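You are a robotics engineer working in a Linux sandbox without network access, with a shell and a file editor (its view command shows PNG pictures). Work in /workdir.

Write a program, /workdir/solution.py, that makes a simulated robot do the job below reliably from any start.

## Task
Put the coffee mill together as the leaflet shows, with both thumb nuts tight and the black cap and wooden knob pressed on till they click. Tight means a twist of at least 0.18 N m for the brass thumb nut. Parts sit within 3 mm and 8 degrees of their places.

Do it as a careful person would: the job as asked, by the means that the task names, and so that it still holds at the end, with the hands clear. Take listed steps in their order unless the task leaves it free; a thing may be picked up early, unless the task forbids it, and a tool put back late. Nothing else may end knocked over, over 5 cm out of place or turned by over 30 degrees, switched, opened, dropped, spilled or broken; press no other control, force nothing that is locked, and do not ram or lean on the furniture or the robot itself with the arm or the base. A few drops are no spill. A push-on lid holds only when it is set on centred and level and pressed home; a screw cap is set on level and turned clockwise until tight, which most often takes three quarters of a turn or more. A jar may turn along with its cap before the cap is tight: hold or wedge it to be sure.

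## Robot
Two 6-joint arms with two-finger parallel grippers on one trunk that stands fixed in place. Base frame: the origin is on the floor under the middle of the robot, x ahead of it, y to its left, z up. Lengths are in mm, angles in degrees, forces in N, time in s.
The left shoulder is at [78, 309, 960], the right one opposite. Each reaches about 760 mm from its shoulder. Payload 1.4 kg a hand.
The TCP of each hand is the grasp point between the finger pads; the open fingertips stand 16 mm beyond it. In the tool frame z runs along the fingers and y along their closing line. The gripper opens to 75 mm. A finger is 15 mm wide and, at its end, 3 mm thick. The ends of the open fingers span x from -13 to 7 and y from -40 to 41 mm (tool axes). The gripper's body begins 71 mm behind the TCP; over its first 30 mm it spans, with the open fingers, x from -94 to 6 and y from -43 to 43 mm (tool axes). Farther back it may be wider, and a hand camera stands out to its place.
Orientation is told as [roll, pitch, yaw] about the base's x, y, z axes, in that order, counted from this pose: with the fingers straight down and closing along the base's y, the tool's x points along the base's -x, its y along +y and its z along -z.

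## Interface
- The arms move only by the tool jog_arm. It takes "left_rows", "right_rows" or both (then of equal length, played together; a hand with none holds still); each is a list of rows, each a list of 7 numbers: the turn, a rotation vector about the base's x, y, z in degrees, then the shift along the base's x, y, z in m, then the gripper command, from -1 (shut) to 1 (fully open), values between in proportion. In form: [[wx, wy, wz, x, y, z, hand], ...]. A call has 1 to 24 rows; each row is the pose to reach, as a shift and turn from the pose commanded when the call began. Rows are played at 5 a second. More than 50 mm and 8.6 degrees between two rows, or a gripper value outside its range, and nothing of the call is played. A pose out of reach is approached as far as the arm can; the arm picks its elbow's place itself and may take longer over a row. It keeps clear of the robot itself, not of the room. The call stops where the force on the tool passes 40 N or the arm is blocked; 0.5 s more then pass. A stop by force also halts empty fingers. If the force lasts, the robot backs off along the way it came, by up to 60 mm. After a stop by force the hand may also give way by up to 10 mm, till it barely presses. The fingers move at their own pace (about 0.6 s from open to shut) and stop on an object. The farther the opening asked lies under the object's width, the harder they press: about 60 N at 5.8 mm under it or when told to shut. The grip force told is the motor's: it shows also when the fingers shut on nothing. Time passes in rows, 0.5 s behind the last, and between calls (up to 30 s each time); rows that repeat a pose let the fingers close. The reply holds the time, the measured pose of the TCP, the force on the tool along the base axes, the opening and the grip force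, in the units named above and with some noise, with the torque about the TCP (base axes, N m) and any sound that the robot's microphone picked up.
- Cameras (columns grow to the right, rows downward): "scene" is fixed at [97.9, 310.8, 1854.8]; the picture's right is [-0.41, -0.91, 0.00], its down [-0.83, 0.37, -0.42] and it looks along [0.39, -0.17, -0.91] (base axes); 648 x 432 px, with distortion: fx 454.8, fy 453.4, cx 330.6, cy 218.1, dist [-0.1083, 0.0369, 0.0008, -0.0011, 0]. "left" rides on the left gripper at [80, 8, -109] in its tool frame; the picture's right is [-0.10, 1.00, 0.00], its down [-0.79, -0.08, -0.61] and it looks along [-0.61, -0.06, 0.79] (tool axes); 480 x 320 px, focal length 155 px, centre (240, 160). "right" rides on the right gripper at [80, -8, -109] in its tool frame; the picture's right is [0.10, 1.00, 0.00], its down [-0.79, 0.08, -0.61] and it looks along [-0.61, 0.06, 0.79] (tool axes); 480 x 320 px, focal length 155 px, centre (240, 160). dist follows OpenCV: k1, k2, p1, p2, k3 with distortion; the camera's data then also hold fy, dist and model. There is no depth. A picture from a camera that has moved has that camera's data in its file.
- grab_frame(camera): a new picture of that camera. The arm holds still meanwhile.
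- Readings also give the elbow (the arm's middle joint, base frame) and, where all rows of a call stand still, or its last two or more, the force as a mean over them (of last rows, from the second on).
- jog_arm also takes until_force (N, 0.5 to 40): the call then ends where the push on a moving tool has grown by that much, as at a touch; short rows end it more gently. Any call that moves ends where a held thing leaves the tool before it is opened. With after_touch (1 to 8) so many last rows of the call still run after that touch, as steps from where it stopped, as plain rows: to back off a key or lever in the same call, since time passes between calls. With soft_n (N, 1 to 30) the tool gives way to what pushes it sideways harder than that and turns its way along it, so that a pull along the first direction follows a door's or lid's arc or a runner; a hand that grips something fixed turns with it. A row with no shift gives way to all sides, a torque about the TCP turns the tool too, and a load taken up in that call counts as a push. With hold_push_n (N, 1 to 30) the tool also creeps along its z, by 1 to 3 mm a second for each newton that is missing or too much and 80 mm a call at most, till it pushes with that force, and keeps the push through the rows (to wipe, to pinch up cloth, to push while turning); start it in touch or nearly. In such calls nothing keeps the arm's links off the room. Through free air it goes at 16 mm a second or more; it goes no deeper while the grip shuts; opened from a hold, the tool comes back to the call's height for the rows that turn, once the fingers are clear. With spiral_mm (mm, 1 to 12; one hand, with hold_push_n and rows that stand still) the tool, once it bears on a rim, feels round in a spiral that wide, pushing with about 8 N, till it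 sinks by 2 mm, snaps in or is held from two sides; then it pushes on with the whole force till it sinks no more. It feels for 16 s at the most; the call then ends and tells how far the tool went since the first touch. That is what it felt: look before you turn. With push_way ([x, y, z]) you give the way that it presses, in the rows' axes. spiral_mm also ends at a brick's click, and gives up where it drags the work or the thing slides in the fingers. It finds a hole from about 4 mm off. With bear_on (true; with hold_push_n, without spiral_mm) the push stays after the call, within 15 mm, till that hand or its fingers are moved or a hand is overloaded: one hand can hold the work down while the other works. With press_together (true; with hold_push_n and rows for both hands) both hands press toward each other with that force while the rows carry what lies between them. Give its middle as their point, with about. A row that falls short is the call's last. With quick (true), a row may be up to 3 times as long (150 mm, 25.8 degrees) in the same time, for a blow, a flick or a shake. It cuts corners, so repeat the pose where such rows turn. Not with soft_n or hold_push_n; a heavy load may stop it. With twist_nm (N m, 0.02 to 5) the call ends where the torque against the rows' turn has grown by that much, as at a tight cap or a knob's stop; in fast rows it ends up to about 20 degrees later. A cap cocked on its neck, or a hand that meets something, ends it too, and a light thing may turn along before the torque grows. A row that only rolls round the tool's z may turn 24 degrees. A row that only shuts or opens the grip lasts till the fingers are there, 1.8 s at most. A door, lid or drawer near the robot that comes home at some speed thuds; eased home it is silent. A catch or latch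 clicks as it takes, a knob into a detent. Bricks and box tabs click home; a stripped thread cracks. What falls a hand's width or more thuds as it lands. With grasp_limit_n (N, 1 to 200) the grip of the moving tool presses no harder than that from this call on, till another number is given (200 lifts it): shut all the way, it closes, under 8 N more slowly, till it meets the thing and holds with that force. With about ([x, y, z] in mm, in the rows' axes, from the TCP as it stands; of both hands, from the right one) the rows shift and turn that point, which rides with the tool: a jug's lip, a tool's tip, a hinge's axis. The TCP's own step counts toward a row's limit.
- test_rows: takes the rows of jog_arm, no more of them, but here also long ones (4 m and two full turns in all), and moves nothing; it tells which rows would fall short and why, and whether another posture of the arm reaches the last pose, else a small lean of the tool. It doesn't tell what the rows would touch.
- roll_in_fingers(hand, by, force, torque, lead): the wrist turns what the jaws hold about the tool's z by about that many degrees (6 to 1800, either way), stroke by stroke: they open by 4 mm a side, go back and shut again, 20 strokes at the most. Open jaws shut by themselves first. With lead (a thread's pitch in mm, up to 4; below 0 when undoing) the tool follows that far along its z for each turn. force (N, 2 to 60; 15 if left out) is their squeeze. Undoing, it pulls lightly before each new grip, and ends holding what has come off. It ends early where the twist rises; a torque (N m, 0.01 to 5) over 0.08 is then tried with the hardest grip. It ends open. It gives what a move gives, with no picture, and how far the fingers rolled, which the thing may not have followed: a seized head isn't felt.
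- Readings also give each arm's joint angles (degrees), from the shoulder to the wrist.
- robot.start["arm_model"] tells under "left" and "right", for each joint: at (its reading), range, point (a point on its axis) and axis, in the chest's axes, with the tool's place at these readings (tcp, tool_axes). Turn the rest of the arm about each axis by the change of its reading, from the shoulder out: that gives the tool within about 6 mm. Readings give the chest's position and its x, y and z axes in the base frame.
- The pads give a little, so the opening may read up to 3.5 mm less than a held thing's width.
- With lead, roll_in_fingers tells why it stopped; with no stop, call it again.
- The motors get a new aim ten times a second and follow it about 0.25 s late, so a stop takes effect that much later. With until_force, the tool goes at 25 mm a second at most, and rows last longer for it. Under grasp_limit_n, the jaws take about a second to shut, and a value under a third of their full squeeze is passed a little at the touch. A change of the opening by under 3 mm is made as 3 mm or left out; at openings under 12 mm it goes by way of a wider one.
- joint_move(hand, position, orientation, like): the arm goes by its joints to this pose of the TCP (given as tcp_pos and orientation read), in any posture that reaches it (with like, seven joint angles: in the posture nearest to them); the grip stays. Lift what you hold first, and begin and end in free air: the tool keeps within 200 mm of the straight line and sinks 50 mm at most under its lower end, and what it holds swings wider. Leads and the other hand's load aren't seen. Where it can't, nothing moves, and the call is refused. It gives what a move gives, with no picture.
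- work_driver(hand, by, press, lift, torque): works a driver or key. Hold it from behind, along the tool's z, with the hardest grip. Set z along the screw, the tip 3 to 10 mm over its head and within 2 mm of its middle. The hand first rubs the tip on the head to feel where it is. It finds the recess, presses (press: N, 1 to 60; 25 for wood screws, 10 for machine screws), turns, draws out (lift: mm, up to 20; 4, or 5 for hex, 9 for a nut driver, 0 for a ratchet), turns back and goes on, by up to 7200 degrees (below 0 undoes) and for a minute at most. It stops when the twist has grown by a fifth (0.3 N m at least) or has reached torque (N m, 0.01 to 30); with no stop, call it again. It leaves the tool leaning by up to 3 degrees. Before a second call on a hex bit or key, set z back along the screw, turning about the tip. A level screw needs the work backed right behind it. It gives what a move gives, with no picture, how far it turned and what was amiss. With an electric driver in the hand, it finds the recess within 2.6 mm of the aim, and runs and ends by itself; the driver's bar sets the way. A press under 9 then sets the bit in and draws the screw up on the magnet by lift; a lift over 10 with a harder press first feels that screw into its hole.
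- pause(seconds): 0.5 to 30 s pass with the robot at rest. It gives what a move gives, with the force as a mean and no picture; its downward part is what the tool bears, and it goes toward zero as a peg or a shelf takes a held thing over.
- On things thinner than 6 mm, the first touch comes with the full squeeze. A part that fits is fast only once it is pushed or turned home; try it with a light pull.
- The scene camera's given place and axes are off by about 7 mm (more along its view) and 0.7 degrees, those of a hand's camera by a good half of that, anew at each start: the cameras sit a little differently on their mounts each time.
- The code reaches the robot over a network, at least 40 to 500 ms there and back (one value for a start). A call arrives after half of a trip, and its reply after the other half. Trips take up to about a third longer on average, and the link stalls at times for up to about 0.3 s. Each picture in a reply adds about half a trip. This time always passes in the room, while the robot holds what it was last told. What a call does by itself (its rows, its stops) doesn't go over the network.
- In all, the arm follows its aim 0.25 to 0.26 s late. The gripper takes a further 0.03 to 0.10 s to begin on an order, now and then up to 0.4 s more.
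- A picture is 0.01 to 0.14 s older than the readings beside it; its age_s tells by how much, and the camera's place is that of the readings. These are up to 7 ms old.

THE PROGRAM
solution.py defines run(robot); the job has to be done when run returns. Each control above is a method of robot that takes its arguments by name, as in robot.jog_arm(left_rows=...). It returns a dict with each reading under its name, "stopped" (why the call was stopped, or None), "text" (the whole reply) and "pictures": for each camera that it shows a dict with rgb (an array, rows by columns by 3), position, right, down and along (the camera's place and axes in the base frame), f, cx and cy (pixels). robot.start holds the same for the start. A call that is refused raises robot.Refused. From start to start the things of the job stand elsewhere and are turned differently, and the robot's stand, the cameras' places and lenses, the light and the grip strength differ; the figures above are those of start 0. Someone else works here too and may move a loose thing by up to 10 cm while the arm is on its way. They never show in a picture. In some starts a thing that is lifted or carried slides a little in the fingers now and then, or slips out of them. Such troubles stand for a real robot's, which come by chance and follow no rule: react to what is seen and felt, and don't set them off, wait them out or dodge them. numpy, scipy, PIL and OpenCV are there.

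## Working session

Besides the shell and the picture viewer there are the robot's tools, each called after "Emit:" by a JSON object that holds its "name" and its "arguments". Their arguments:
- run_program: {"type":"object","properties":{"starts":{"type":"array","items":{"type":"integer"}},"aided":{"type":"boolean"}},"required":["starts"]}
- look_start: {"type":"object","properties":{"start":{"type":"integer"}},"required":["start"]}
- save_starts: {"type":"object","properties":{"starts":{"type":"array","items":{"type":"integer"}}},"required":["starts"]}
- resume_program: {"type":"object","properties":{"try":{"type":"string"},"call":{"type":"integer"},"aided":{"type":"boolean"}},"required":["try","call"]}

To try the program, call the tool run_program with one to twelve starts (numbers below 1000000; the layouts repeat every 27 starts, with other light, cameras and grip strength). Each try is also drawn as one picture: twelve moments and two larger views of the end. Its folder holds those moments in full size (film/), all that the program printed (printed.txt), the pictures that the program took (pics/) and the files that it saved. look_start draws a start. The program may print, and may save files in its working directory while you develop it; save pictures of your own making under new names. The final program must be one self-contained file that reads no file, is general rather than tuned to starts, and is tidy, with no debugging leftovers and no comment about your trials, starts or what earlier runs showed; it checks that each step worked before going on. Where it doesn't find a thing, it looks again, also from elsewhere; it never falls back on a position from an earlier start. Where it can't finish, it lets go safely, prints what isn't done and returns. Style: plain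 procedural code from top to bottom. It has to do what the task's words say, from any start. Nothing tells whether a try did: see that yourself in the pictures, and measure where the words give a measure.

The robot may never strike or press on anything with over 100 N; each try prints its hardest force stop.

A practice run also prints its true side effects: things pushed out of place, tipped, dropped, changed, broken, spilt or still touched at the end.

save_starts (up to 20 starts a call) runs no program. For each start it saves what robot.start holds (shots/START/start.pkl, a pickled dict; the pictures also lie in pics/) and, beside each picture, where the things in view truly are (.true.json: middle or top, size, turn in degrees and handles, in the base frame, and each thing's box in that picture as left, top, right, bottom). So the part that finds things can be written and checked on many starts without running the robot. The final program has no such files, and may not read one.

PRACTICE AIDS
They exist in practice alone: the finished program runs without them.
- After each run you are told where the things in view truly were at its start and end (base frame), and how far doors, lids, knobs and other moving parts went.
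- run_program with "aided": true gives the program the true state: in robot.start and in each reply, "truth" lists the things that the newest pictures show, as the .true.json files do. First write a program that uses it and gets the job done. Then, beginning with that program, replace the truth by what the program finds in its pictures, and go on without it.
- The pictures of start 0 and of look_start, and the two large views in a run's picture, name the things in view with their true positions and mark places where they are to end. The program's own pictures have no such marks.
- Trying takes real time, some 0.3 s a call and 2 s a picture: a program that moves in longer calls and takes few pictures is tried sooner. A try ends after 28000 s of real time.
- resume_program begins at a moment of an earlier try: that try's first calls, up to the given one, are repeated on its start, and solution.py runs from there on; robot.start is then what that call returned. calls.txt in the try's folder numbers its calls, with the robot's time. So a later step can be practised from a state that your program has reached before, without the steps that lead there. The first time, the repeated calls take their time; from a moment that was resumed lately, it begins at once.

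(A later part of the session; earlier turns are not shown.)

```bash
cd /workdir && ls -la . src runs && wc -l src/*.py && cat src/a_base.py
```

```text
.:
total 112
drwxr-xr-x  8 agent agent  4096 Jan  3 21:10 .
drwxr-xr-x 22 root  root   4096 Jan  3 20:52 ..
-rw-r--r--  1 agent agent  5149 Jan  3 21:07 ba.py
-rw-r--r--  1 agent agent  3411 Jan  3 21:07 dims.py
-rw-r--r--  1 agent agent   949 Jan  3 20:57 lay.py
-rw-r--r--  1 agent agent  1352 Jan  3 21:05 mont.py
drwxr-xr-x  2 agent agent  4096 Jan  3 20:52 pics
drwxr-xr-x  8 agent agent  4096 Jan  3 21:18 runs
drwxr-xr-x 29 agent agent  4096 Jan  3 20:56 shots
-rw-r--r--  1 agent agent 36269 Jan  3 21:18 solution.py
drwxr-xr-x  2 agent agent  4096 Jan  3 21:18 src
drwxr-xr-x  3 agent agent  4096 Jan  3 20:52 start0
-rw-r--r--  1 agent agent  1289 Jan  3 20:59 t1.py
-rw-r--r--  1 agent agent  2372 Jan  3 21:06 t2.py
-rw-r--r--  1 agent agent   965 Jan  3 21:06 t3.py
-rw-r--r--  1 agent agent  2148 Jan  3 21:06 t4.py
-rw-r--r--  1 agent agent  1388 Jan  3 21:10 t5.py
-rw-r--r--  1 agent agent   540 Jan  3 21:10 t6.py
drwxr-xr-x  2 agent agent  4096 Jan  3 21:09 v

runs:
total 32
drwxr-xr-x 8 agent agent 4096 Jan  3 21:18 .
drwxr-xr-x 8 agent agent 4096 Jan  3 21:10 ..
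drwxr-xr-x 3 agent agent 4096 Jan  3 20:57 003_start8
drwxr-xr-x 4 agent agent 4096 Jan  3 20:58 004_start0
drwxr-xr-x 4 agent agent 4096 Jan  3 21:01 005_start0
drwxr-xr-x 4 agent agent 4096 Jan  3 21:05 006_start0
drwxr-xr-x 4 agent agent 4096 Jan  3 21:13 007_start0
drwxr-xr-x 4 agent agent 4096 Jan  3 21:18 008_start0

src:
total 80
drwxr-xr-x 2 agent agent  4096 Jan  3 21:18 .
drwxr-xr-x 8 agent agent  4096 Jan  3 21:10 ..
-rw-r--r-- 1 agent agent  6534 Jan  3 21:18 a_base.py
-rw-r--r-- 1 agent agent  7393 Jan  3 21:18 b_shapes.py
-rw-r--r-- 1 agent agent  8259 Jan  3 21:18 c_motion.py
-rw-r--r-- 1 agent agent 12386 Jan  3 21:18 d_vision.py
-rw-r--r-- 1 agent agent  1183 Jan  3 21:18 dev.py
-rw-r--r-- 1 agent agent  1711 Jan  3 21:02 ex1.py
-rw-r--r-- 1 agent agent   820 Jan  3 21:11 ex2.py
-rw-r--r-- 1 agent agent   514 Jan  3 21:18 ex3.py
-rw-r--r-- 1 agent agent  3180 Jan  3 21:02 kin0.py
-rw-r--r-- 1 agent agent  4871 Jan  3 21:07 vis0.py
  194 src/a_base.py
  143 src/b_shapes.py
  168 src/c_motion.py
  247 src/d_vision.py
   27 src/dev.py
   29 src/ex1.py
   15 src/ex2.py
   10 src/ex3.py
   59 src/kin0.py
   86 src/vis0.py
  978 total
"""Put the coffee mill together in the order of its leaflet.

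The arms first calibrate themselves on the mill's fixed body and survey the table. Each part is then
found by fitting its outline to the hand cameras' pictures, lined up over its place under the eyes
of both hands, lowered, and checked. Lengths are in mm, angles in degrees, poses are 4x4 matrices.
"""
from itertools import product
from types import SimpleNamespace as Record

import cv2
import numpy as np
from scipy.optimize import least_squares
from scipy.spatial.transform import Rotation

HANDS = ("left", "right")
OTHER = {"left": "right", "right": "left"}
TABLE = 740.0
UP = np.array([0.0, 0.0, 1.0])
FINGERS_DOWN = np.diag([-1.0, 1.0, -1.0])

world = Record()


class Trouble(Exception):
    """A step did not work out."""


# ---------------------------------------------------------------- geometry

def unit(v):
    return v / (np.linalg.norm(v, axis=-1, keepdims=True) + 1e-12)


def wrap(angle, period=360.0):
    return (angle + period / 2) % period - period / 2


def heading(v):
    return np.degrees(np.arctan2(v[..., 1], v[..., 0]))


def turn(vector):
    return Rotation.from_rotvec(vector, degrees=True).as_matrix()


def turn_vector(R):
    return Rotation.from_matrix(R).as_rotvec(degrees=True)


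def about(axis, angle):
    """Rotation matrices about the x (0), y (1) or z (2) axis."""
    a = np.radians(angle)
    i, j = (axis + 1) % 3, (axis + 2) % 3
    R = np.zeros(np.shape(a) + (3, 3))
    R[..., axis, axis] = 1
    R[..., i, i] = R[..., j, j] = np.cos(a)
    R[..., j, i], R[..., i, j] = np.sin(a), -np.sin(a)
    return R


def pose(R, p=(0, 0, 0)):
    T = np.zeros(np.broadcast_shapes(np.shape(R)[:-2], np.shape(p)[:-1]) + (4, 4))
    T[..., :3, :3], T[..., :3, 3], T[..., 3, 3] = R, p, 1
    return T


def shift(p):
    return pose(np.eye(3), p)


def raised(T, height):
    return shift(np.multiply.outer(height, UP)) @ T


def inverse(T):
    return np.linalg.inv(T)


def apply(T, points):
    """Points (n, 3) under poses (..., 4, 4) give (..., n, 3); one point gives (..., 3)."""
    points = np.asarray(points, float)
    if points.ndim == 1:
        return T[..., :3, :3] @ points + T[..., :3, 3]
    return points @ np.swapaxes(T[..., :3, :3], -1, -2) + T[..., None, :3, 3]


def nudged(T, step):
    """T turned about its own origin by step[:3] and shifted by step[3:], in base axes."""
    return pose(turn(step[..., :3]) @ T[:3, :3], T[:3, 3] + step[..., 3:])


def difference(T, origin):
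    return np.r_[turn_vector(T[:3, :3] @ origin[:3, :3].T), T[:3, 3] - origin[:3, 3]]


def lean(T):
    return np.degrees(np.arccos(np.clip(T[..., 2, 2], -1, 1)))


def pointing(azimuth, tilt):
    """Tool axes with a level closing line, the fingers tilted from straight down toward azimuth."""
    return about(2, azimuth) @ about(1, -np.asarray(tilt)) @ FINGERS_DOWN


def grid(*axes):
    return np.array(list(product(*axes)), float)


# ---------------------------------------------------------------- arm model

SHOULDER = {"left": np.array([60.0, 300.0, 960.0]), "right": np.array([60.0, -300.0, 960.0])}
LINKS = np.array([264.0, 252.24, 74.0])
SHOULDER_OUT, FOREARM_BEND = 20.0, 13.76
WRIST = np.array([-44.0, 0.0, -166.3])
JOINT_LOW = np.array([-100, -60, 30, -86, -80, -114])
JOINT_HIGH = np.array([100, 110, 168, 86, 80, 114])

# What calibration finds: joint zeros, base shift, sag, backlash and the turn of the camera.
CAL_MEAN = np.r_[np.zeros(9), 0.04, 0.11, 0.33, 0.5, -0.24, -0.08, -0.06, -0.06, -0.16, -0.09, np.zeros(3)]
CAL_SPREAD = np.r_[1, 1, 1, 3, 3, 3, 12, 12, 12, 0.02, 0.04, 0.2, 0.4, [0.08] * 6, [0.4] * 3]


def link_angles(q):
    return np.radians(np.cumsum(q[..., 1:4], -1) - [0, FOREARM_BEND, 0])


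def link_ends(hand, q):
    """Elbow, wrist pitch joint and wrist centre."""
    a, swing = link_angles(q), np.radians(q[..., :1])
    out, up = SHOULDER_OUT + np.cumsum(LINKS * np.sin(a), -1), np.cumsum(LINKS * np.cos(a), -1)
    return SHOULDER[hand] + np.stack([out * np.cos(swing), out * np.sin(swing), up], -1)


def forward(hand, q):
    """Tool pose for the joints swing, shoulder, elbow, wrist pitch, wrist side and roll."""
    R = about(2, q[..., 0]) @ about(1, q[..., 1:4].sum(-1) - 180) @ about(0, q[..., 4])
    R = R @ about(2, q[..., 5]) @ FINGERS_DOWN
    return pose(R, link_ends(hand, q)[..., 2, :] - R @ WRIST)


def joints(hand, T):
    """Joint angles for tool poses; out of reach the elbow comes out straight."""
    w = apply(T, WRIST) - SHOULDER[hand]
    swing = heading(w)
    R = about(2, -swing) @ T[..., :3, :3] @ FINGERS_DOWN
    pitch = np.arctan2(R[..., 0, 2], R[..., 2, 2])
    side, roll = -np.arcsin(np.clip(R[..., 1, 2], -1, 1)), np.arctan2(R[..., 1, 0], R[..., 1, 1])
    upper, fore, wrist = LINKS
    out = np.hypot(w[..., 0], w[..., 1]) - SHOULDER_OUT + wrist * np.sin(pitch)
    up = w[..., 2] + wrist * np.cos(pitch)
    bend = np.arccos(np.clip((out ** 2 + up ** 2 - upper ** 2 - fore ** 2) / (2 * upper * fore), -1, 1))
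    shoulder = np.arctan2(out, up) - np.arctan2(fore * np.sin(bend), upper + fore * np.cos(bend))
    elbow = bend + np.radians(FOREARM_BEND)
    return np.stack([swing, *np.degrees([shoulder, elbow, pitch + np.pi - shoulder - elbow, side, roll])], -1)


def joint_error(cal, q, slack):
    """How far the links lie from the motors' readings."""
    a, side = link_angles(q), np.radians(q[..., 4])
    wrist = 0.6 * np.sin(a[..., 2]) * (1 + np.cos(side))
    elbow = wrist + 5.5 * np.sin(a[..., 1])
    load = np.stack([elbow + 9 * np.sin(a[..., 0]), elbow, wrist, 0.6 * np.sin(side) * np.cos(a[..., 2])], -1)
    error = cal[:6] + cal[13:19] * slack + 0 * q
    error[..., 1:5] += cal[9:13] * load
    return error


def true_pose(hand, cal, q, slack):
    return shift(cal[6:9]) @ forward(hand, q + joint_error(cal, q, slack))


def motor_angles(hand, T, slack=0.0):
    """The readings at which the tool truly stands at T."""
    cal = world.arm[hand].cal
    q = joints(hand, shift(-cal[6:9]) @ T)
    return q - joint_error(cal, q - cal[:6], slack)


def joint_room(hand, T):
    """Degrees left to the nearest joint limit; negative where T is out of reach."""
    q = motor_angles(hand, T)
    return np.minimum(q - JOINT_LOW, JOINT_HIGH - q).min(-1)


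def tool(hand):
    arm = world.arm[hand]
    return true_pose(hand, arm.cal, arm.q, arm.slack)


def read_pose(reply, hand):
    R = Rotation.from_euler("xyz", reply[hand + "_orientation"], degrees=True).as_matrix()
    return pose(R @ FINGERS_DOWN, reply[hand + "_tcp_pos"])
```

```bash
cd /workdir && cat src/b_shapes.py src/c_motion.py
```

```text
# ---------------------------------------------------------------- shapes of the things

def line(a, b, step=2.0):
    """Edge samples: rows of a point and the piece of edge that it stands for."""
    a, b = np.asarray(a, float), np.asarray(b, float)
    n = max(1, round(np.linalg.norm(b - a) / step))
    return np.c_[a + np.outer((np.arange(n) + 0.5) / n, b - a), np.tile((b - a) / n, (n, 1))]


def polygon(corners, step=2.0):
    return np.vstack([line(a, b, step) for a, b in zip(corners, [*corners[1:], corners[0]])])


def circle(radius, centre, R=np.eye(3), step=2.0):
    n = int(2 * np.pi * radius / step) + 6
    spokes = R @ about(2, np.arange(n) * 360 / n)
    return np.c_[centre + radius * spokes[:, :, 0], spokes[:, :, 1] * 2 * np.pi * radius / n]


def hexagon(flats, z):
    return polygon(about(2, np.arange(6) * 60.0) @ [flats / 3 ** 0.5, 0, z], 1.2)


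def shape(turned=(), boxes=(), marks=(), step=2.0):
    """A thing made of turned profiles (x, y, [(radius, z), ...]), boxes and lines on its faces."""
    edges, cones = list(marks), []
    for x, y, profile in turned:
        profile = np.array(profile, float)
        way = unit(np.diff(profile, axis=0))
        sharp = np.r_[True, (way[1:] * way[:-1]).sum(1) < 0.8, True]
        cones += [[x, y, *a, *b] for a, b in zip(profile, profile[1:])]
        edges += [circle(r, [x, y, z], step=step) for r, z in profile[sharp] if r > 0]
    for x0, x1, y0, y1, z0, z1 in boxes:
        corners = [(x0, y0), (x1, y0), (x1, y1), (x0, y1)]
        edges += [polygon([(*c, z) for c in corners], step) for z in (z0, z1)]
        edges += [line((*c, z0), (*c, z1), step) for c in corners]
    edges, cones = np.vstack(edges), np.reshape(cones, (-1, 6))
    middle = (edges[:, :3].min(0) + edges[:, :3].max(0)) / 2
    return Record(edges=edges, cones=cones, walls=cones[cones[:, 5] > cones[:, 3] + 1.5],
                  boxes=np.reshape(boxes, (-1, 3, 2)).astype(float), middle=middle,
                  radius=np.linalg.norm(edges[:, :3] - middle, axis=1).max())


BODY_TOP, STUD_Y, STUD_TOP = 76.7, 74.0, 102.5
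SHAPES = {
    "body": shape(
        [(0, y, [(2.8, BODY_TOP), (2.8, STUD_TOP), (0, STUD_TOP)]) for y in (STUD_Y, -STUD_Y)],
        [(-55.9, 55.9, -115, 115, 0, 8), (-48.8, 48.8, -93.8, 93.8, 53.2, BODY_TOP),
         (-44.6, 44.6, 29.2, 89.7, 8, 53.2), (-44.6, 44.6, -89.7, -29.2, 8, 53.2)],
        [circle(25.4, [0, 0, BODY_TOP]),
         polygon([(-45, -37, 21.2), (-45, -83.4, 21.2), (-45, -83.4, 42), (-45, -37, 42)], 3)]
        + [circle(5.2, [x, y, 9.5]) for x, y in product((-43.1, 43.1), (-103.4, 103.4))], step=3),
    "leaflet": shape([], [(0, 2, -210, 210, 0, 310)], step=6),
    "drawer": shape(
        [], [(-39.5, 39.5, -27.5, 27.5, 0, 39.6), (-47, -40, -27.7, 27.7, 0, 41.2)],
        [polygon([(x, y, 39.6) for x, y in ((-36, -24), (36, -24), (36, 24), (-36, 24))])]
        + [circle(8.1, [x, 0, 21.5], about(1, 90)) for x in (-58, -64.5)]),
    "ring": shape([(0, 0, [(25, 0), (25, 17), (20.7, 17), (17.5, 8)])]),
    "spindle": shape([(0, 0, [(0, 0), (16.3, 0), (8.7, 21), (5.4, 21), (5.4, 79.5), (4.2, 79.5),
                              (4.2, 118), (3.2, 118), (3.2, 130.5), (0, 130.5)])]),
    "hopper": shape(
        [(0, 0, [(22.4, 3.8), (39.8, 35.3), (39.8, 45.3), (36.5, 45.3), (36.5, 36), (19, 3.8)]),
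         (0, 0, [(13.5, 26), (13.5, 36.4), (9.1, 36.4)])],
        [(-88, 88, -28, 28, 0, 3.8)],
        [circle(3.7, [x, 0, 3.8]) for x in (STUD_Y, -STUD_Y)]
        + [line([14 * s, y, 36.4], [34 * s, y, 36.4]) for s, y in product((1, -1), (4, -4))]),
    "nut": shape([(0, 0, [(0, 0), (8.7, 0), (8.7, 5.4), (14.6, 5.4), (14.6, 17.2), (0, 17.2)])],
                 marks=[circle(2.7, [0, 0, 17.2])]),
    "bush": shape([(0, 0, [(0, 0), (8.7, 0), (8.7, 12), (13.3, 12), (13.3, 17.3), (0, 17.3)])],
                  marks=[circle(6.1, [0, 0, 17.3])]),
    "lid": shape([(0, 0, [(0, 0), (35, 0), (35, 4), (39.7, 4), (39.7, 7.3), (14.7, 8.3), (14.7, 22), (0, 22)])],
                 marks=[circle(7, [0, 0, 22])]),
    "dial": shape([(0, 0, [(0, 0), (23.5, 0), (23.5, 8), (11.8, 8), (11.8, 17.1), (0, 17.1)])],
                  marks=[hexagon(8.2, 17.1)]),
    "crank": shape([(0, 0, [(0, 0), (12.5, 0), (12.5, 15.8), (0, 15.8)]),
                    (95, 0, [(3.8, 5), (3.8, 28.4), (0, 28.9)])],
                   [(10, 104, -7.9, 7.9, 0, 4.9)], [hexagon(8.4, 15.8)]),
    "cap": shape([(0, 0, [(0, 0), (12.7, 0), (12.7, 15), (10.8, 19), (0, 19)])]),
    "knob": shape([(0, 0, [(0, 0), (13.9, 0.4), (13.9, 35.4), (11.6, 39.1), (0, 39.1)])],
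                  marks=[circle(4, [0, 0, 0])]),
}


def thing(name, kind, T):
    """state is one of fixed, loose, held and fitted."""
    return Record(name=name, kind=kind, shape=SHAPES[kind], T=T, state="loose")


def outline(form, eye):
    """Edge samples of a shape together with its silhouette as seen from eye."""
    edges = [form.edges]
    for x, y, r0, z0, r1, z1 in form.walls:
        cosine = (r0 + (r1 - r0) * (eye[2] - z0) / (z1 - z0)) / (np.hypot(eye[0] - x, eye[1] - y) + 1e-9)
        if abs(cosine) < 1:
            for a in np.arctan2(eye[1] - y, eye[0] - x) + np.array([1, -1]) * np.arccos(cosine):
                edges.append(line(*[[x + r * np.cos(a), y + r * np.sin(a), z] for r, z in ((r0, z0), (r1, z1))]))
    return np.vstack(edges)


def hidden_by(item, points, eye):
    """Which points have the item between themselves and the eye."""
    to_item, form = inverse(item.T), item.shape
    P = apply(to_item, points)
    D = apply(to_item, eye) - P
    far = np.linalg.norm(D, axis=1, keepdims=True)
    D = D / far + 1e-9
    near = np.linalg.norm(np.cross(form.middle - P, D), axis=1) < form.radius + 1
    if not near.any():
        return near
    P, D, far = P[near], D[near], far[near]
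    hit = np.zeros(len(P), bool)
    for box in form.boxes:
        t = (box - P[:, :, None]) / D[:, :, None]
        enter, leave = t.min(2).max(1), t.max(2).min(1)
        hit |= (leave > enter + 0.2) & (leave > 1) & (enter < far[:, 0])
    x, y, r0, z0, r1, z1 = form.cones.T
    height = np.where(z1 == z0, 1e-3, z1 - z0)
    px, py, pz, slope = P[:, :1] - x, P[:, 1:2] - y, P[:, 2:] - z0, (r1 - r0) / height
    r, dr = r0 + slope * pz, slope * D[:, 2:]
    a, b = D[:, :1] ** 2 + D[:, 1:2] ** 2 - dr ** 2, px * D[:, :1] + py * D[:, 1:2] - r * dr
    root = b * b - a * (px ** 2 + py ** 2 - r ** 2)
    for sign in (1, -1):
        t = (sign * np.sqrt(np.abs(root)) - b) / a
        along = (pz + t * D[:, 2:]) / height
        hit |= ((root > 0) & (t > 1) & (t < far) & (along >= 0) & (along <= 1)).any(1)
    near[near] = hit
    return near


def distance_to(item, points):
    """Distance of points (..., 3) from an item, whose hollows count as filled."""
    to_item, form = inverse(item.T), item.shape
    local = points @ to_item[:3, :3].T + to_item[:3, 3]
    distance = np.linalg.norm(local - form.middle, axis=-1) - form.radius
    near = distance < 70
    P = local[near]
    beyond = [np.maximum(box[:, 0] - P, P - box[:, 1]) for box in form.boxes]
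    beyond += [np.c_[np.hypot(P[:, 0] - x, P[:, 1] - y) - np.interp(P[:, 2], (z0, z1), (r0, r1)),
                     np.maximum(z0 - P[:, 2], P[:, 2] - z1)] for x, y, r0, z0, r1, z1 in form.walls]
    distance[near] = np.min([np.linalg.norm(np.maximum(b, 0), axis=1) + np.minimum(b.max(1), 0) for b in beyond], 0)
    return distance


# ---------------------------------------------------------------- keeping clear

# Balls (x, y, z, radius) in the tool frame that cover one finger and the rest of the hand.
FINGER_BALLS = np.array([
    (5.5, 1.2, 13.5, 2), (-1, 1.2, 13.5, 2), (5, 2, 6, 2.5), (-8, 2, 6, 2.5), (-1, 2, 4, 2.5),
    (4.5, 2.5, -2, 3), (-14, 2.5, -2, 3), (-5, 3, -5, 3), (4, 3.5, -12, 4), (-20, 3.5, -12, 4),
    (-8, 4, -16, 5), (2, 6, -24, 6), (-26, 5, -24, 6), (0, 9, -37, 9), (-17, 8, -33, 9), (-35, 7, -38, 9),
    (-3, 13, -57, 14), (-26, 12, -54, 14), (-50, 10, -54, 12), (-70, 10, -62, 11), (-86, 10, -66, 10)])
HAND_BALLS = np.array(
    [(x, y, -83, 17) for x, y in product((-8, -32, -56, -80), (-29, 0, 29))]
    + [(-44, 0, z, 34) for z in (-110, -140, -175)]
    + [(-80, 0, -110, 20), (10, 0, -119, 10), (35, 0, -119, 12), (60, 0, -119, 13)])
CAMERA_BALL = {"left": (88, 9, -119, 19), "right": (88, -9, -119, 19)}
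CHEST = Record(shape=shape(boxes=[(-200, 175, -470, 470, 780, 900)], step=100), T=np.eye(4))


def balls(hand, T, opening, load=None):
    """Centres and radii of balls round the forearm, the hand and its load (part, pose in the tool)."""
    finger = FINGER_BALLS + [0, opening / 2, 0, 0]
    local = np.vstack([finger, finger * [1, -1, 1, 1], HAND_BALLS, CAMERA_BALL[hand]])
    if load:
        points = apply(load[1], outline(load[0].shape, np.array([1e3, 0, 0]))[::5, :3])
        local = np.vstack([local, np.c_[points, np.zeros(len(points))]])
    q = joints(hand, T)
    elbow, pitch_joint, wrist = np.moveaxis(link_ends(hand, q), -2, 0)
    motor = wrist + 62 * (about(2, q[..., 0]) @ about(1, q[..., 1:4].sum(-1) - 180))[..., 0]
    links = np.stack([motor] + [pitch_joint + k * (elbow - pitch_joint) for k in (0, 0.2, 0.4, 0.7)], -2)
    return np.concatenate([apply(T, local[:, :3]), links], -2), np.r_[local[:, 3], [42] * 5]


def clearance(hand, T, opening, load=None, ignore=(), table=True, other_arm=True):
    """Least distance between the arm at poses T and everything known in the room."""
    centres, radii = balls(hand, T, opening, load)
    gaps = [distance_to(item, centres) - (6 if item.kind == "leaflet" else 0) for item in world.things.values()
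            if item.state != "held" and item.name not in ignore]
    gaps += [distance_to(CHEST, centres), world.wall - centres[..., 0]]
    if table:
        gaps.append(centres[..., 2] - TABLE)
    gap = (np.min(gaps, 0) - radii).min(-1)
    if other_arm:
        other = world.arm[OTHER[hand]]
        for centre, radius in zip(*balls(OTHER[hand], tool(OTHER[hand]), other.opening)):
            gap = np.minimum(gap, (np.linalg.norm(centres - centre, axis=-1) - radii).min(-1) - radius - 15)
        if other.load:
            gap = np.minimum(gap, (distance_to(other.load[0], centres) - radii).min(-1) - 10)
    return gap


# ---------------------------------------------------------------- moving

# How far each joint trails its command, going down and going up; refined while the arm moves.
JOINT_LAG = np.array([[-0.3, -1.4, -1.0, -0.55, -0.65, -0.6], [0.3, 1.3, 0.5, 0.6, 0.65, 0.6]])


def take_readings(reply):
    world.reply = reply
    for hand, arm in world.arm.items():
        q = joints(hand, read_pose(reply, hand))
        arm.slack = np.clip(arm.slack + (q - arm.q) / 0.2, -1, 1)
        arm.q, arm.width = q, reply[hand + "_gripper_width"]
        if arm.load:
            arm.load[0].T = tool(hand) @ arm.load[1]


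def hold_still(hand):
    """Command the pose that the arm is at, so that the commanded pose is known again."""
    position, orientation = (world.reply[hand + key] for key in ("_tcp_pos", "_orientation"))
    world.arm[hand].command = world.arm[hand].q
    take_readings(world.robot.joint_move(hand=hand, position=position, orientation=orientation))


def play(hand, commands, **options):
    """Send joint commands as rows, splitting steps that are too long for one row."""
    arm = world.arm[hand]
    steps = [arm.command]
    for q in commands:
        step = difference(forward(hand, q), forward(hand, steps[-1]))
        pieces = int(max(np.linalg.norm(step[:3]) / 8, np.linalg.norm(step[3:]) / 46)) + 1
        steps += list(np.linspace(steps[-1], q, pieces + 1)[1:])
    for first in range(1, len(steps), 24):
        batch, origin = steps[first:first + 24], forward(hand, arm.command)
        rows = [[*(difference(forward(hand, q), origin) / [1, 1, 1, 1e3, 1e3, 1e3]).tolist(),
                 float(np.clip(arm.opening / 37.5 - 1, -1, 1))] for q in batch]
        take_readings(world.robot.jog_arm(**{hand + "_rows": rows}, **options))
        arm.command = batch[-1]
        if world.reply["stopped"]:
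            reason = world.reply["stopped"]
            hold_still(hand)
            raise Trouble(f"the {hand} arm was stopped: {reason}")


def set_fingers(hand, opening, force=200):
    arm = world.arm[hand]
    arm.opening = opening
    play(hand, [arm.command] * 3, grasp_limit_n=force)


def follow(hand, poses, rest=2):
    """Lead the tool through true poses, commanding each joint ahead by what friction holds back."""
    arm = world.arm[hand]
    wanted = motor_angles(hand, np.asarray(poses))
    way, commands = np.zeros(6), []
    for q, step in zip(wanted, np.diff(np.vstack([arm.q + arm.cal[13:19] * arm.slack, wanted]), axis=0)):
        way = np.clip(way + step / 0.25, -1, 1)
        commands.append(q - arm.cal[13:19] * way + np.abs(way) * np.where(way > 0, arm.lag[1], arm.lag[0]))
    play(hand, commands + commands[-1:] * rest)
    lag = arm.command - arm.q
    for j in np.flatnonzero((np.abs(step) > 0.5) & (lag * way > 0)):
        arm.slack[j] = way[j]
        if rest and np.all(np.abs(lag) < 2.5 * np.abs(JOINT_LAG).max(0)):
            arm.lag[int(way[j] > 0), j] += 0.15 * (lag[j] - arm.lag[int(way[j] > 0), j])


def straight(start, end, step=30.0):
    change = difference(end, start)
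    n = int(max(np.linalg.norm(change[:3]) / 7, np.linalg.norm(change[3:]) / step)) + 1
    return nudged(start, np.outer(np.arange(1, n + 1) / n, change))


def swing(hand, start, end):
    """Poses from start to end on an arc about the shoulder."""
    frames = [pose(about(2, heading(T[:3, 3] - SHOULDER[hand])), SHOULDER[hand]) for T in (start, end)]
    a, b = inverse(frames[0]) @ start, inverse(frames[1]) @ end
    roll = [joints(hand, T)[5] for T in (start, end)]
    a, b = a @ pose(about(2, roll[0])), b @ pose(about(2, roll[1]))
    change, sweep = difference(b, a), difference(frames[1], frames[0])
    n = int(max(np.linalg.norm(change[:3]) / 6, np.linalg.norm(change[3:]) / 30, abs(sweep[2]) / 3.5,
                abs(roll[1] - roll[0]) / 7)) + 1
    k = np.arange(1, n + 1) / n
    spin = pose(about(2, -roll[0] - k * (roll[1] - roll[0])))
    return nudged(frames[0], np.outer(k, sweep)) @ nudged(a, np.outer(k, change)) @ spin


def route(hand, end):
    """The lowest path to end that stays in reach and clear of everything, or None."""
    arm, start = world.arm[hand], tool(hand)
    opening = max(arm.opening, arm.width)
    ends = np.array([start, end])
    at_ends = clearance(hand, ends, opening, arm.load)
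    least_room = min(0, joint_room(hand, ends).min()) - 1
    for inward, height in product((0, 50, 110, 180), (0, 820, 860, 900, 940, 980, 1020, 1060)):
        vias = []
        for T in ends:
            out = (T[:3, 3] - SHOULDER[hand]) * [1, 1, 0]
            back = np.clip(np.linalg.norm(out) - 280, 0, inward)
            vias.append(shift(max(height - T[2, 3], 0) * UP - back * unit(out)) @ T)
        path = np.concatenate([straight(start, vias[0]), swing(hand, *vias), straight(vias[1], end)])
        if joint_room(hand, path).min() < least_room:
            continue
        from_ends = np.linalg.norm(path[:, None, :3, 3] - ends[:, :3, 3], axis=2)
        needed = np.minimum((at_ends - 2 + 0.12 * from_ends).min(1), 22)
        if np.all(clearance(hand, path, opening, arm.load) > needed):
            return path
    return None


def travel(hand, end):
    path = route(hand, end)
    if path is None:
        raise Trouble(f"the {hand} arm has no clear way")
    follow(hand, path, rest=3)


def park(hand):
    azimuth = 25 if hand == "left" else -25
    travel(hand, pose(pointing(azimuth, 10), SHOULDER[hand] + about(2, azimuth) @ [250, 0, 30]))
```

```bash
cd /workdir && cat src/d_vision.py src/dev.py src/ex3.py
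```

```text
# ---------------------------------------------------------------- pictures

# Corners of one finger in the tool frame: its outer edge, the far edge of its pad, and its root.
FINGER_OUTER = np.array([(7.5, 1.9, 14.4), (7.4, 7.2, -13.4), (8.2, 21.9, -50.4)])
FINGER_INNER = np.array([(-2, 0, 15.1), (-15.6, 0, 0.3), (-40.4, 0, -38.4)])
FINGER_ROOT = np.array([(7.5, 0, -65), (8.5, 26, -65), (-88, 0, -65), (-88, 16, -65)])
EDGE_STEP = 0.12


def project(view, points):
    local = (points - view.T[:3, 3]) @ view.T[:3, :3]
    return view.f * local[..., :2] / np.maximum(local[..., 2:], 1e-3) + view.centre


def sample(image, pixels):
    flat = np.clip(pixels, -9, 9999).reshape(-1, 2).astype(np.float32)
    padded = np.vstack([flat, np.zeros((1000 - len(flat) % 1000, 2), np.float32)])
    values = cv2.remap(image, padded.reshape(-1, 1000, 2), None, cv2.INTER_LINEAR, borderMode=cv2.BORDER_REPLICATE)
    return values.reshape(len(padded), -1)[:len(flat)].reshape(pixels.shape[:-1] + image.shape[2:])


def camera_mount(hand, cal):
    """The camera's pose in the tool frame; calibration turns it about the fingertips."""
    return pose(turn(cal[19:22])) @ world.arm[hand].mount


def mask_hands(view):
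    """Mark the pixels that show either hand, and the picture's border."""
    mask = np.zeros(view.tone.shape[:2], np.uint8)
    for hand, arm in world.arm.items():
        own = hand == view.hand
        T = view.T @ inverse(camera_mount(hand, arm.cal)) if own else tool(hand)
        tip = np.vstack([FINGER_OUTER[:2], FINGER_INNER[:2], (7.5, 0, 15.5), (7.5, 0, -13.4)])
        shaft = np.vstack([FINGER_OUTER[1:], FINGER_INNER[1:], FINGER_ROOT[:2], tip[-1]])
        root = np.vstack([FINGER_OUTER[2], FINGER_INNER[2], FINGER_ROOT])
        hulls = [(h + [0, arm.width / 2, 0]) * [1, side, 1] for h in (tip, shaft, root) for side in (1, -1)]
        hulls += [grid((-94, 8), (-45, 45), (-63, -100)), grid((-74, -14), (-30, 30), (-100, -150))]
        for hull in hulls:
            corners = apply(T, hull)
            if ((corners - view.T[:3, 3]) @ view.T[:3, 2]).min() > 5:
                rim = cv2.convexHull(project(view, corners).round().astype(np.int32))
                cv2.fillConvexPoly(mask, rim, 1)
                cv2.polylines(mask, [rim], True, 1, 4 if own else 7)
    mask[:2] = mask[-2:] = mask[:, :2] = mask[:, -2:] = 1
    view.mask = mask.astype(np.float32)


def place_camera(view):
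    cal = world.arm[view.hand].cal
    view.T = view.expected = true_pose(view.hand, cal, view.q, view.slack) @ camera_mount(view.hand, cal)


def camera_pose(picture):
    R = np.c_[picture["right"], picture["down"], picture["along"]]
    return pose(Rotation.from_matrix(R).as_matrix(), picture["position"])


def look(hand):
    """A hand camera's picture as log brightness, redness and yellowness, with its gradients."""
    arm, picture = world.arm[hand], world.robot.grab_frame(camera=hand)["pictures"][hand]
    logs = np.log(cv2.GaussianBlur(picture["rgb"].astype(np.float32), (0, 0), 0.6) + 25)
    tone = logs @ np.array([[0.3, 0.6, 0.1], [1.2, -1.2, 0], [0.4, 0.4, -0.8]], np.float32).T
    gx, gy = (cv2.Sobel(tone, cv2.CV_32F, dx, 1 - dx) / 5 for dx in (1, 0))
    view = Record(hand=hand, f=picture["f"], centre=np.array([picture["cx"], picture["cy"]]) - 0.5, tone=tone,
                  slopes=np.dstack([(gx * gx).sum(2), (gx * gy).sum(2), (gy * gy).sum(2)]),
                  q=joints(hand, camera_pose(picture) @ inverse(arm.told_mount)), slack=arm.slack.copy())
    place_camera(view)
    mask_hands(view)
    return view


# ---------------------------------------------------------------- fitting outlines to pictures

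def in_picture(view, edges):
    """Edge samples in base axes with their pixels, their normals there and their weights."""
    points = edges[:, :3]
    pixels = project(view, points)
    along = project(view, points + edges[:, 3:]) - pixels
    return Record(points=points, pixels=pixels, normals=unit(along)[:, ::-1] * [1, -1],
                  weights=np.minimum(np.linalg.norm(along, axis=1) / 3, 1))


def visible_edges(view, item, among=None, masked=True):
    """The item's edge samples that neither it, the other things nor the hands hide."""
    eye = view.T[:3, 3]
    edges = outline(item.shape, apply(inverse(item.T), eye))
    edges = np.c_[apply(item.T, edges[:, :3]), edges[:, 3:] @ item.T[:3, :3].T]
    edges = edges[(edges[:, :3] - eye) @ view.T[:3, 2] > 15]
    if masked:
        edges = edges[sample(view.mask, project(view, edges[:, :3])) == 0]
    others = [t for t in (world.things.values() if among is None else among) if t.name != item.name]
    for other in [item] + others:
        edges = edges[~hidden_by(other, edges[:, :3], eye)]
    return in_picture(view, edges)


def match(view, pixels, normals, reach):
    """Offset along each normal to the likeliest edge within reach, and how clear that edge is."""
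    s = np.arange(-reach - 1.5, reach + 1.6, 0.5)
    across, along = pixels[:, None] + s[:, None] * normals[:, None], (normals[:, ::-1] * [1, -1])[:, None]
    profile = sum(sample(view.tone, across + k * along) for k in (-1, 0, 1)) / 3
    slope = np.linalg.norm(profile[:, 3:] - profile[:, :-3], axis=2)
    before, peak, after = slope[:, :-2], slope[:, 1:-1], slope[:, 2:]
    offset = s[1:-4] + 0.75 + np.clip(0.25 * (before - after) / np.minimum(before - 2 * peak + after, -1e-6), -1, 1)
    clear = np.where((peak >= before) & (peak > after), peak ** 2 / (peak ** 2 + EDGE_STEP ** 2), 0)
    best = np.arange(len(pixels)), np.argmax(clear / (1 + (2 * offset / reach) ** 2), 1)
    return offset[best], clear[best]


def edge_terms(view, edges, points, pivot, reach):
    """Normal equations for a nudge of the points about pivot, and the weight of matched edges."""
    offset, clear = match(view, project(view, points), edges.normals, reach)
    local = (points - view.T[:3, 3]) @ view.T[:3, :3]
    depth = -(edges.normals * local[:, :2]).sum(1) / local[:, 2]
    G = (np.c_[edges.normals, depth] * view.f / local[:, 2:]) @ view.T[:3, :3].T
    J = np.c_[np.radians(np.cross(points - pivot, G)), G]
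    weights = edges.weights * clear / (1 + (4 * offset / reach) ** 2)
    weighted = J.T * weights / (reach / 3) ** 2
    return weighted @ J, weighted @ offset, weights.sum()


def firmness(turn_spread, shift_spread):
    return np.diag(np.r_[np.ones(3) / turn_spread, np.ones(3) / shift_spread] ** 2)


def fit(views, item, prior, reaches=(4, 3, 3, 2, 2, 2), expected=None, among=None):
    """Move the item till its edges lie on the pictures'; prior is its firmness at the expected pose.

    Sets item.score, the share of its edges that were found, and item.seen, their number.
    """
    expected = item.T if expected is None else expected
    for k, reach in enumerate(reaches):
        if k % 3 == 0:
            start, seen = item.T, [(v, visible_edges(v, item, among)) for v in views]
        H, b, found = np.zeros((6, 6)), np.zeros(6), 0.0
        for view, edges in seen:
            terms = edge_terms(view, edges, apply(item.T @ inverse(start), edges.points), item.T[:3, 3], reach)
            H, b, found = H + terms[0], b + terms[1], found + terms[2]
        item.T = nudged(item.T, np.linalg.solve(H + prior, b - prior @ difference(item.T, expected)))
    item.seen, item.firm = sum(edges.weights.sum() for _, edges in seen), H
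    item.score = found / (item.seen + 3)
    return item.score


def edge_response(view, pixels, normals):
    xx, xy, yy = np.moveaxis(sample(view.slopes, pixels), -1, 0)
    across = xx * normals[:, 0] ** 2 + 2 * xy * normals[:, 0] * normals[:, 1] + yy * normals[:, 1] ** 2
    return np.maximum(3 * across - 2 * (xx + yy), 0) / (xx + yy + EDGE_STEP ** 2)


def sweep(views, item, shifts):
    """How well the item's edges meet the pictures' for each of many shifts."""
    found, total = np.zeros(len(shifts)), np.full(len(shifts), 5.0)
    for view in views:
        edges = visible_edges(view, item, among=(), masked=False)
        few = slice(None, None, len(edges.points) // 150 + 1)
        pixels = project(view, edges.points[few] + shifts[:, None])
        weights = (1 - sample(view.mask, pixels)) * edges.weights[few] * few.step
        found += (edge_response(view, pixels, edges.normals[few]) * weights).sum(1)
        total += 0.75 * weights.sum(1) + 0.25 * edges.weights.sum()
    return found / total


def search(views, item, prior, span, step, tries=3):
    """Fit the item from the best few places within span (x, y, z) of where it is expected."""
    expected = item.T
    shifts = grid(*[step * np.arange(-int(s / step), int(s / step) + 1) for s in span])
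    scores, results = sweep(views, item, shifts), []
    for _ in range(tries):
        best = shifts[np.argmax(scores)]
        scores[np.linalg.norm(shifts - best, axis=1) < 2.5 * step] = -1
        item.T = shift(best) @ expected
        fit(views, item, prior, expected=expected)
        results.append(dict(vars(item)))
    vars(item).update(max(results, key=lambda r: r["score"]))
    return item.score


def anchor(view):
    """Correct a view's camera pose by the body's edges."""
    body = world.things["body"]
    seen = Record(**vars(body))
    lever = np.eye(6)
    lever[3:, :3] = np.radians(np.cross(np.eye(3), view.T[:3, 3] - body.T[:3, 3])).T
    fit([view], seen, lever.T @ firmness(0.3, 1.5) @ lever, (6, 5, 4, 3, 2, 2))
    if seen.score > 0.25:
        view.T = body.T @ inverse(seen.T) @ view.T
    return view


# ---------------------------------------------------------------- calibration

def calibrate_mount(hand, views, widths):
    """Find where the camera sits on the hand from the outline of the fingers."""
    arm, seen = world.arm[hand], []
    for view, width in zip(views, widths):
        lines = [(c + [0, width / 2, 0]) * [1, s, 1] for c in (FINGER_OUTER, FINGER_INNER) for s in (1, -1)]
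        camera = Record(**{**vars(view), "T": arm.told_mount})
        seen.append((camera, in_picture(camera, np.vstack([line(a, b) for c in lines for a, b in zip(c, c[1:])]))))
    shifts = grid(*[np.arange(-12, 12.1, 1.5)] * 3)
    offset = shifts[np.argmax(sum(edge_response(v, project(v, e.points + shifts[:, None]), e.normals) @ e.weights
                                  for v, e in seen))]
    for reach in (3, 3, 2, 2, 2, 2):
        H, b, _ = map(sum, zip(*[edge_terms(v, e, e.points + offset, 0, reach) for v, e in seen]))
        offset = offset + np.linalg.solve(H[3:, 3:] + np.eye(3), b[3:])
    arm.mount = shift(-offset) @ arm.told_mount


def calibrate_arms(sightings):
    """Fit both arms' error models and the body's place to sightings (view, body as seen in it)."""
    n, body = len(CAL_MEAN), world.things["body"]
    terms = []
    for view, seen in sightings:
        lever = np.eye(6)
        lever[3:, :3] = np.radians(np.cross(np.eye(3), seen.camera[:3, 3] - seen.T[:3, 3])).T
        spread = lever @ inverse(seen.firm + 1e-3 * np.eye(6)) @ lever.T + inverse(firmness(0.12, 0.5))
        terms.append((view, inverse(seen.T) @ seen.camera, np.linalg.cholesky(inverse(spread)).T))

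    def unpack(x):
        cals = {hand: CAL_MEAN + CAL_SPREAD * x[k * n:(k + 1) * n] for k, hand in enumerate(HANDS)}
        return cals, pose(about(2, x[-1]), [x[-3], x[-2], TABLE])

    def residuals(x):
        cals, T = unpack(x)
        return np.concatenate([x[:2 * n]] + [
            scale @ difference(T @ camera, true_pose(v.hand, cals[v.hand], v.q, v.slack)
                               @ camera_mount(v.hand, cals[v.hand])) for v, camera, scale in terms])

    start = [(world.arm[hand].cal - CAL_MEAN) / CAL_SPREAD for hand in HANDS]
    start = np.r_[start[0], start[1], body.T[:2, 3], heading(body.T[:3, 0])]
    cals, body.T = unpack(least_squares(residuals, start, loss="soft_l1", f_scale=2, max_nfev=12, ftol=1e-3).x)
    for hand in HANDS:
        world.arm[hand].cal = cals[hand]


def start_up(robot):
    world.robot, world.things, world.arm, world.wall = robot, {}, {}, np.inf
    for hand in HANDS:
        T = read_pose(robot.start, hand)
        mount = inverse(T) @ camera_pose(robot.start["pictures"][hand])
        world.arm[hand] = Record(q=joints(hand, T), slack=np.zeros(6), cal=CAL_MEAN, lag=JOINT_LAG.copy(),
                                 told_mount=mount, mount=mount, opening=75.0, load=None)
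    take_readings(robot.start)
    for hand in HANDS:
        hold_still(hand)


import pickle, time, traceback, copy
np.set_printoptions(precision=2,suppress=True,linewidth=200)
LOG=[]
class Spy:
    def __init__(s,r): s.r=r;s.start=r.start;s.Refused=r.Refused;s.n=0;s.truth=r.start.get('truth');s.pic=None
    def __getattr__(s,k):
        def f(**kw):
            s.n+=1;o=getattr(s.r,k)(**kw)
            if k=='grab_frame': s.truth=o.get('truth');s.pic=o['pictures'][kw['camera']]
            for key in o:
                if 'sound' in key or 'heard' in key: print('   SOUND',s.n,o[key])
            return o
        return f
def snapshot():
    w={k:v for k,v in vars(world).items() if k not in('robot','reply','views')}
    memo={id(s):n for n,s in SHAPES.items()}
    if 'table' in w: memo[id(w['table'])]=w['table']
    return copy.deepcopy(w,memo)
def restore(w):
    vars(world).update(copy.deepcopy(w))
    for t in world.things.values(): t.shape=SHAPES[t.kind]
_look=look
def look(hand):
    w=snapshot();v=_look(hand)
    LOG.append(dict(hand=hand,pic=world.robot.pic,w=w,truth=world.robot.truth,n=world.robot.n,by=[f.name for f in traceback.extract_stack()[-4:-1]]));v.i=len(LOG)-1
    return v
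def savelog(): pickle.dump(LOG,open('log.pkl','wb'))
def run(robot):
    start_up(Spy(robot))
    for h in HANDS: park(h)
    for h,s in (('left',1),('right',-1)):
        for az,r,z,tilt,op in [(30,250,990,12,75),(0,250,990,12,40),(-25,280,1000,22,75),(-50,300,1000,25,40)]:
            world.arm[h].opening=op
            travel(h,pose(pointing(az*s*0.7,tilt),SHOULDER[h]*[1,1,0]+about(2,az*s)@[r,0,z]));look(h)
        park(h)
    LOG.append(dict(hand='scene',pic=world.robot.grab_frame(camera='scene')['pictures']['scene'],truth=world.robot.truth))
    savelog()
```

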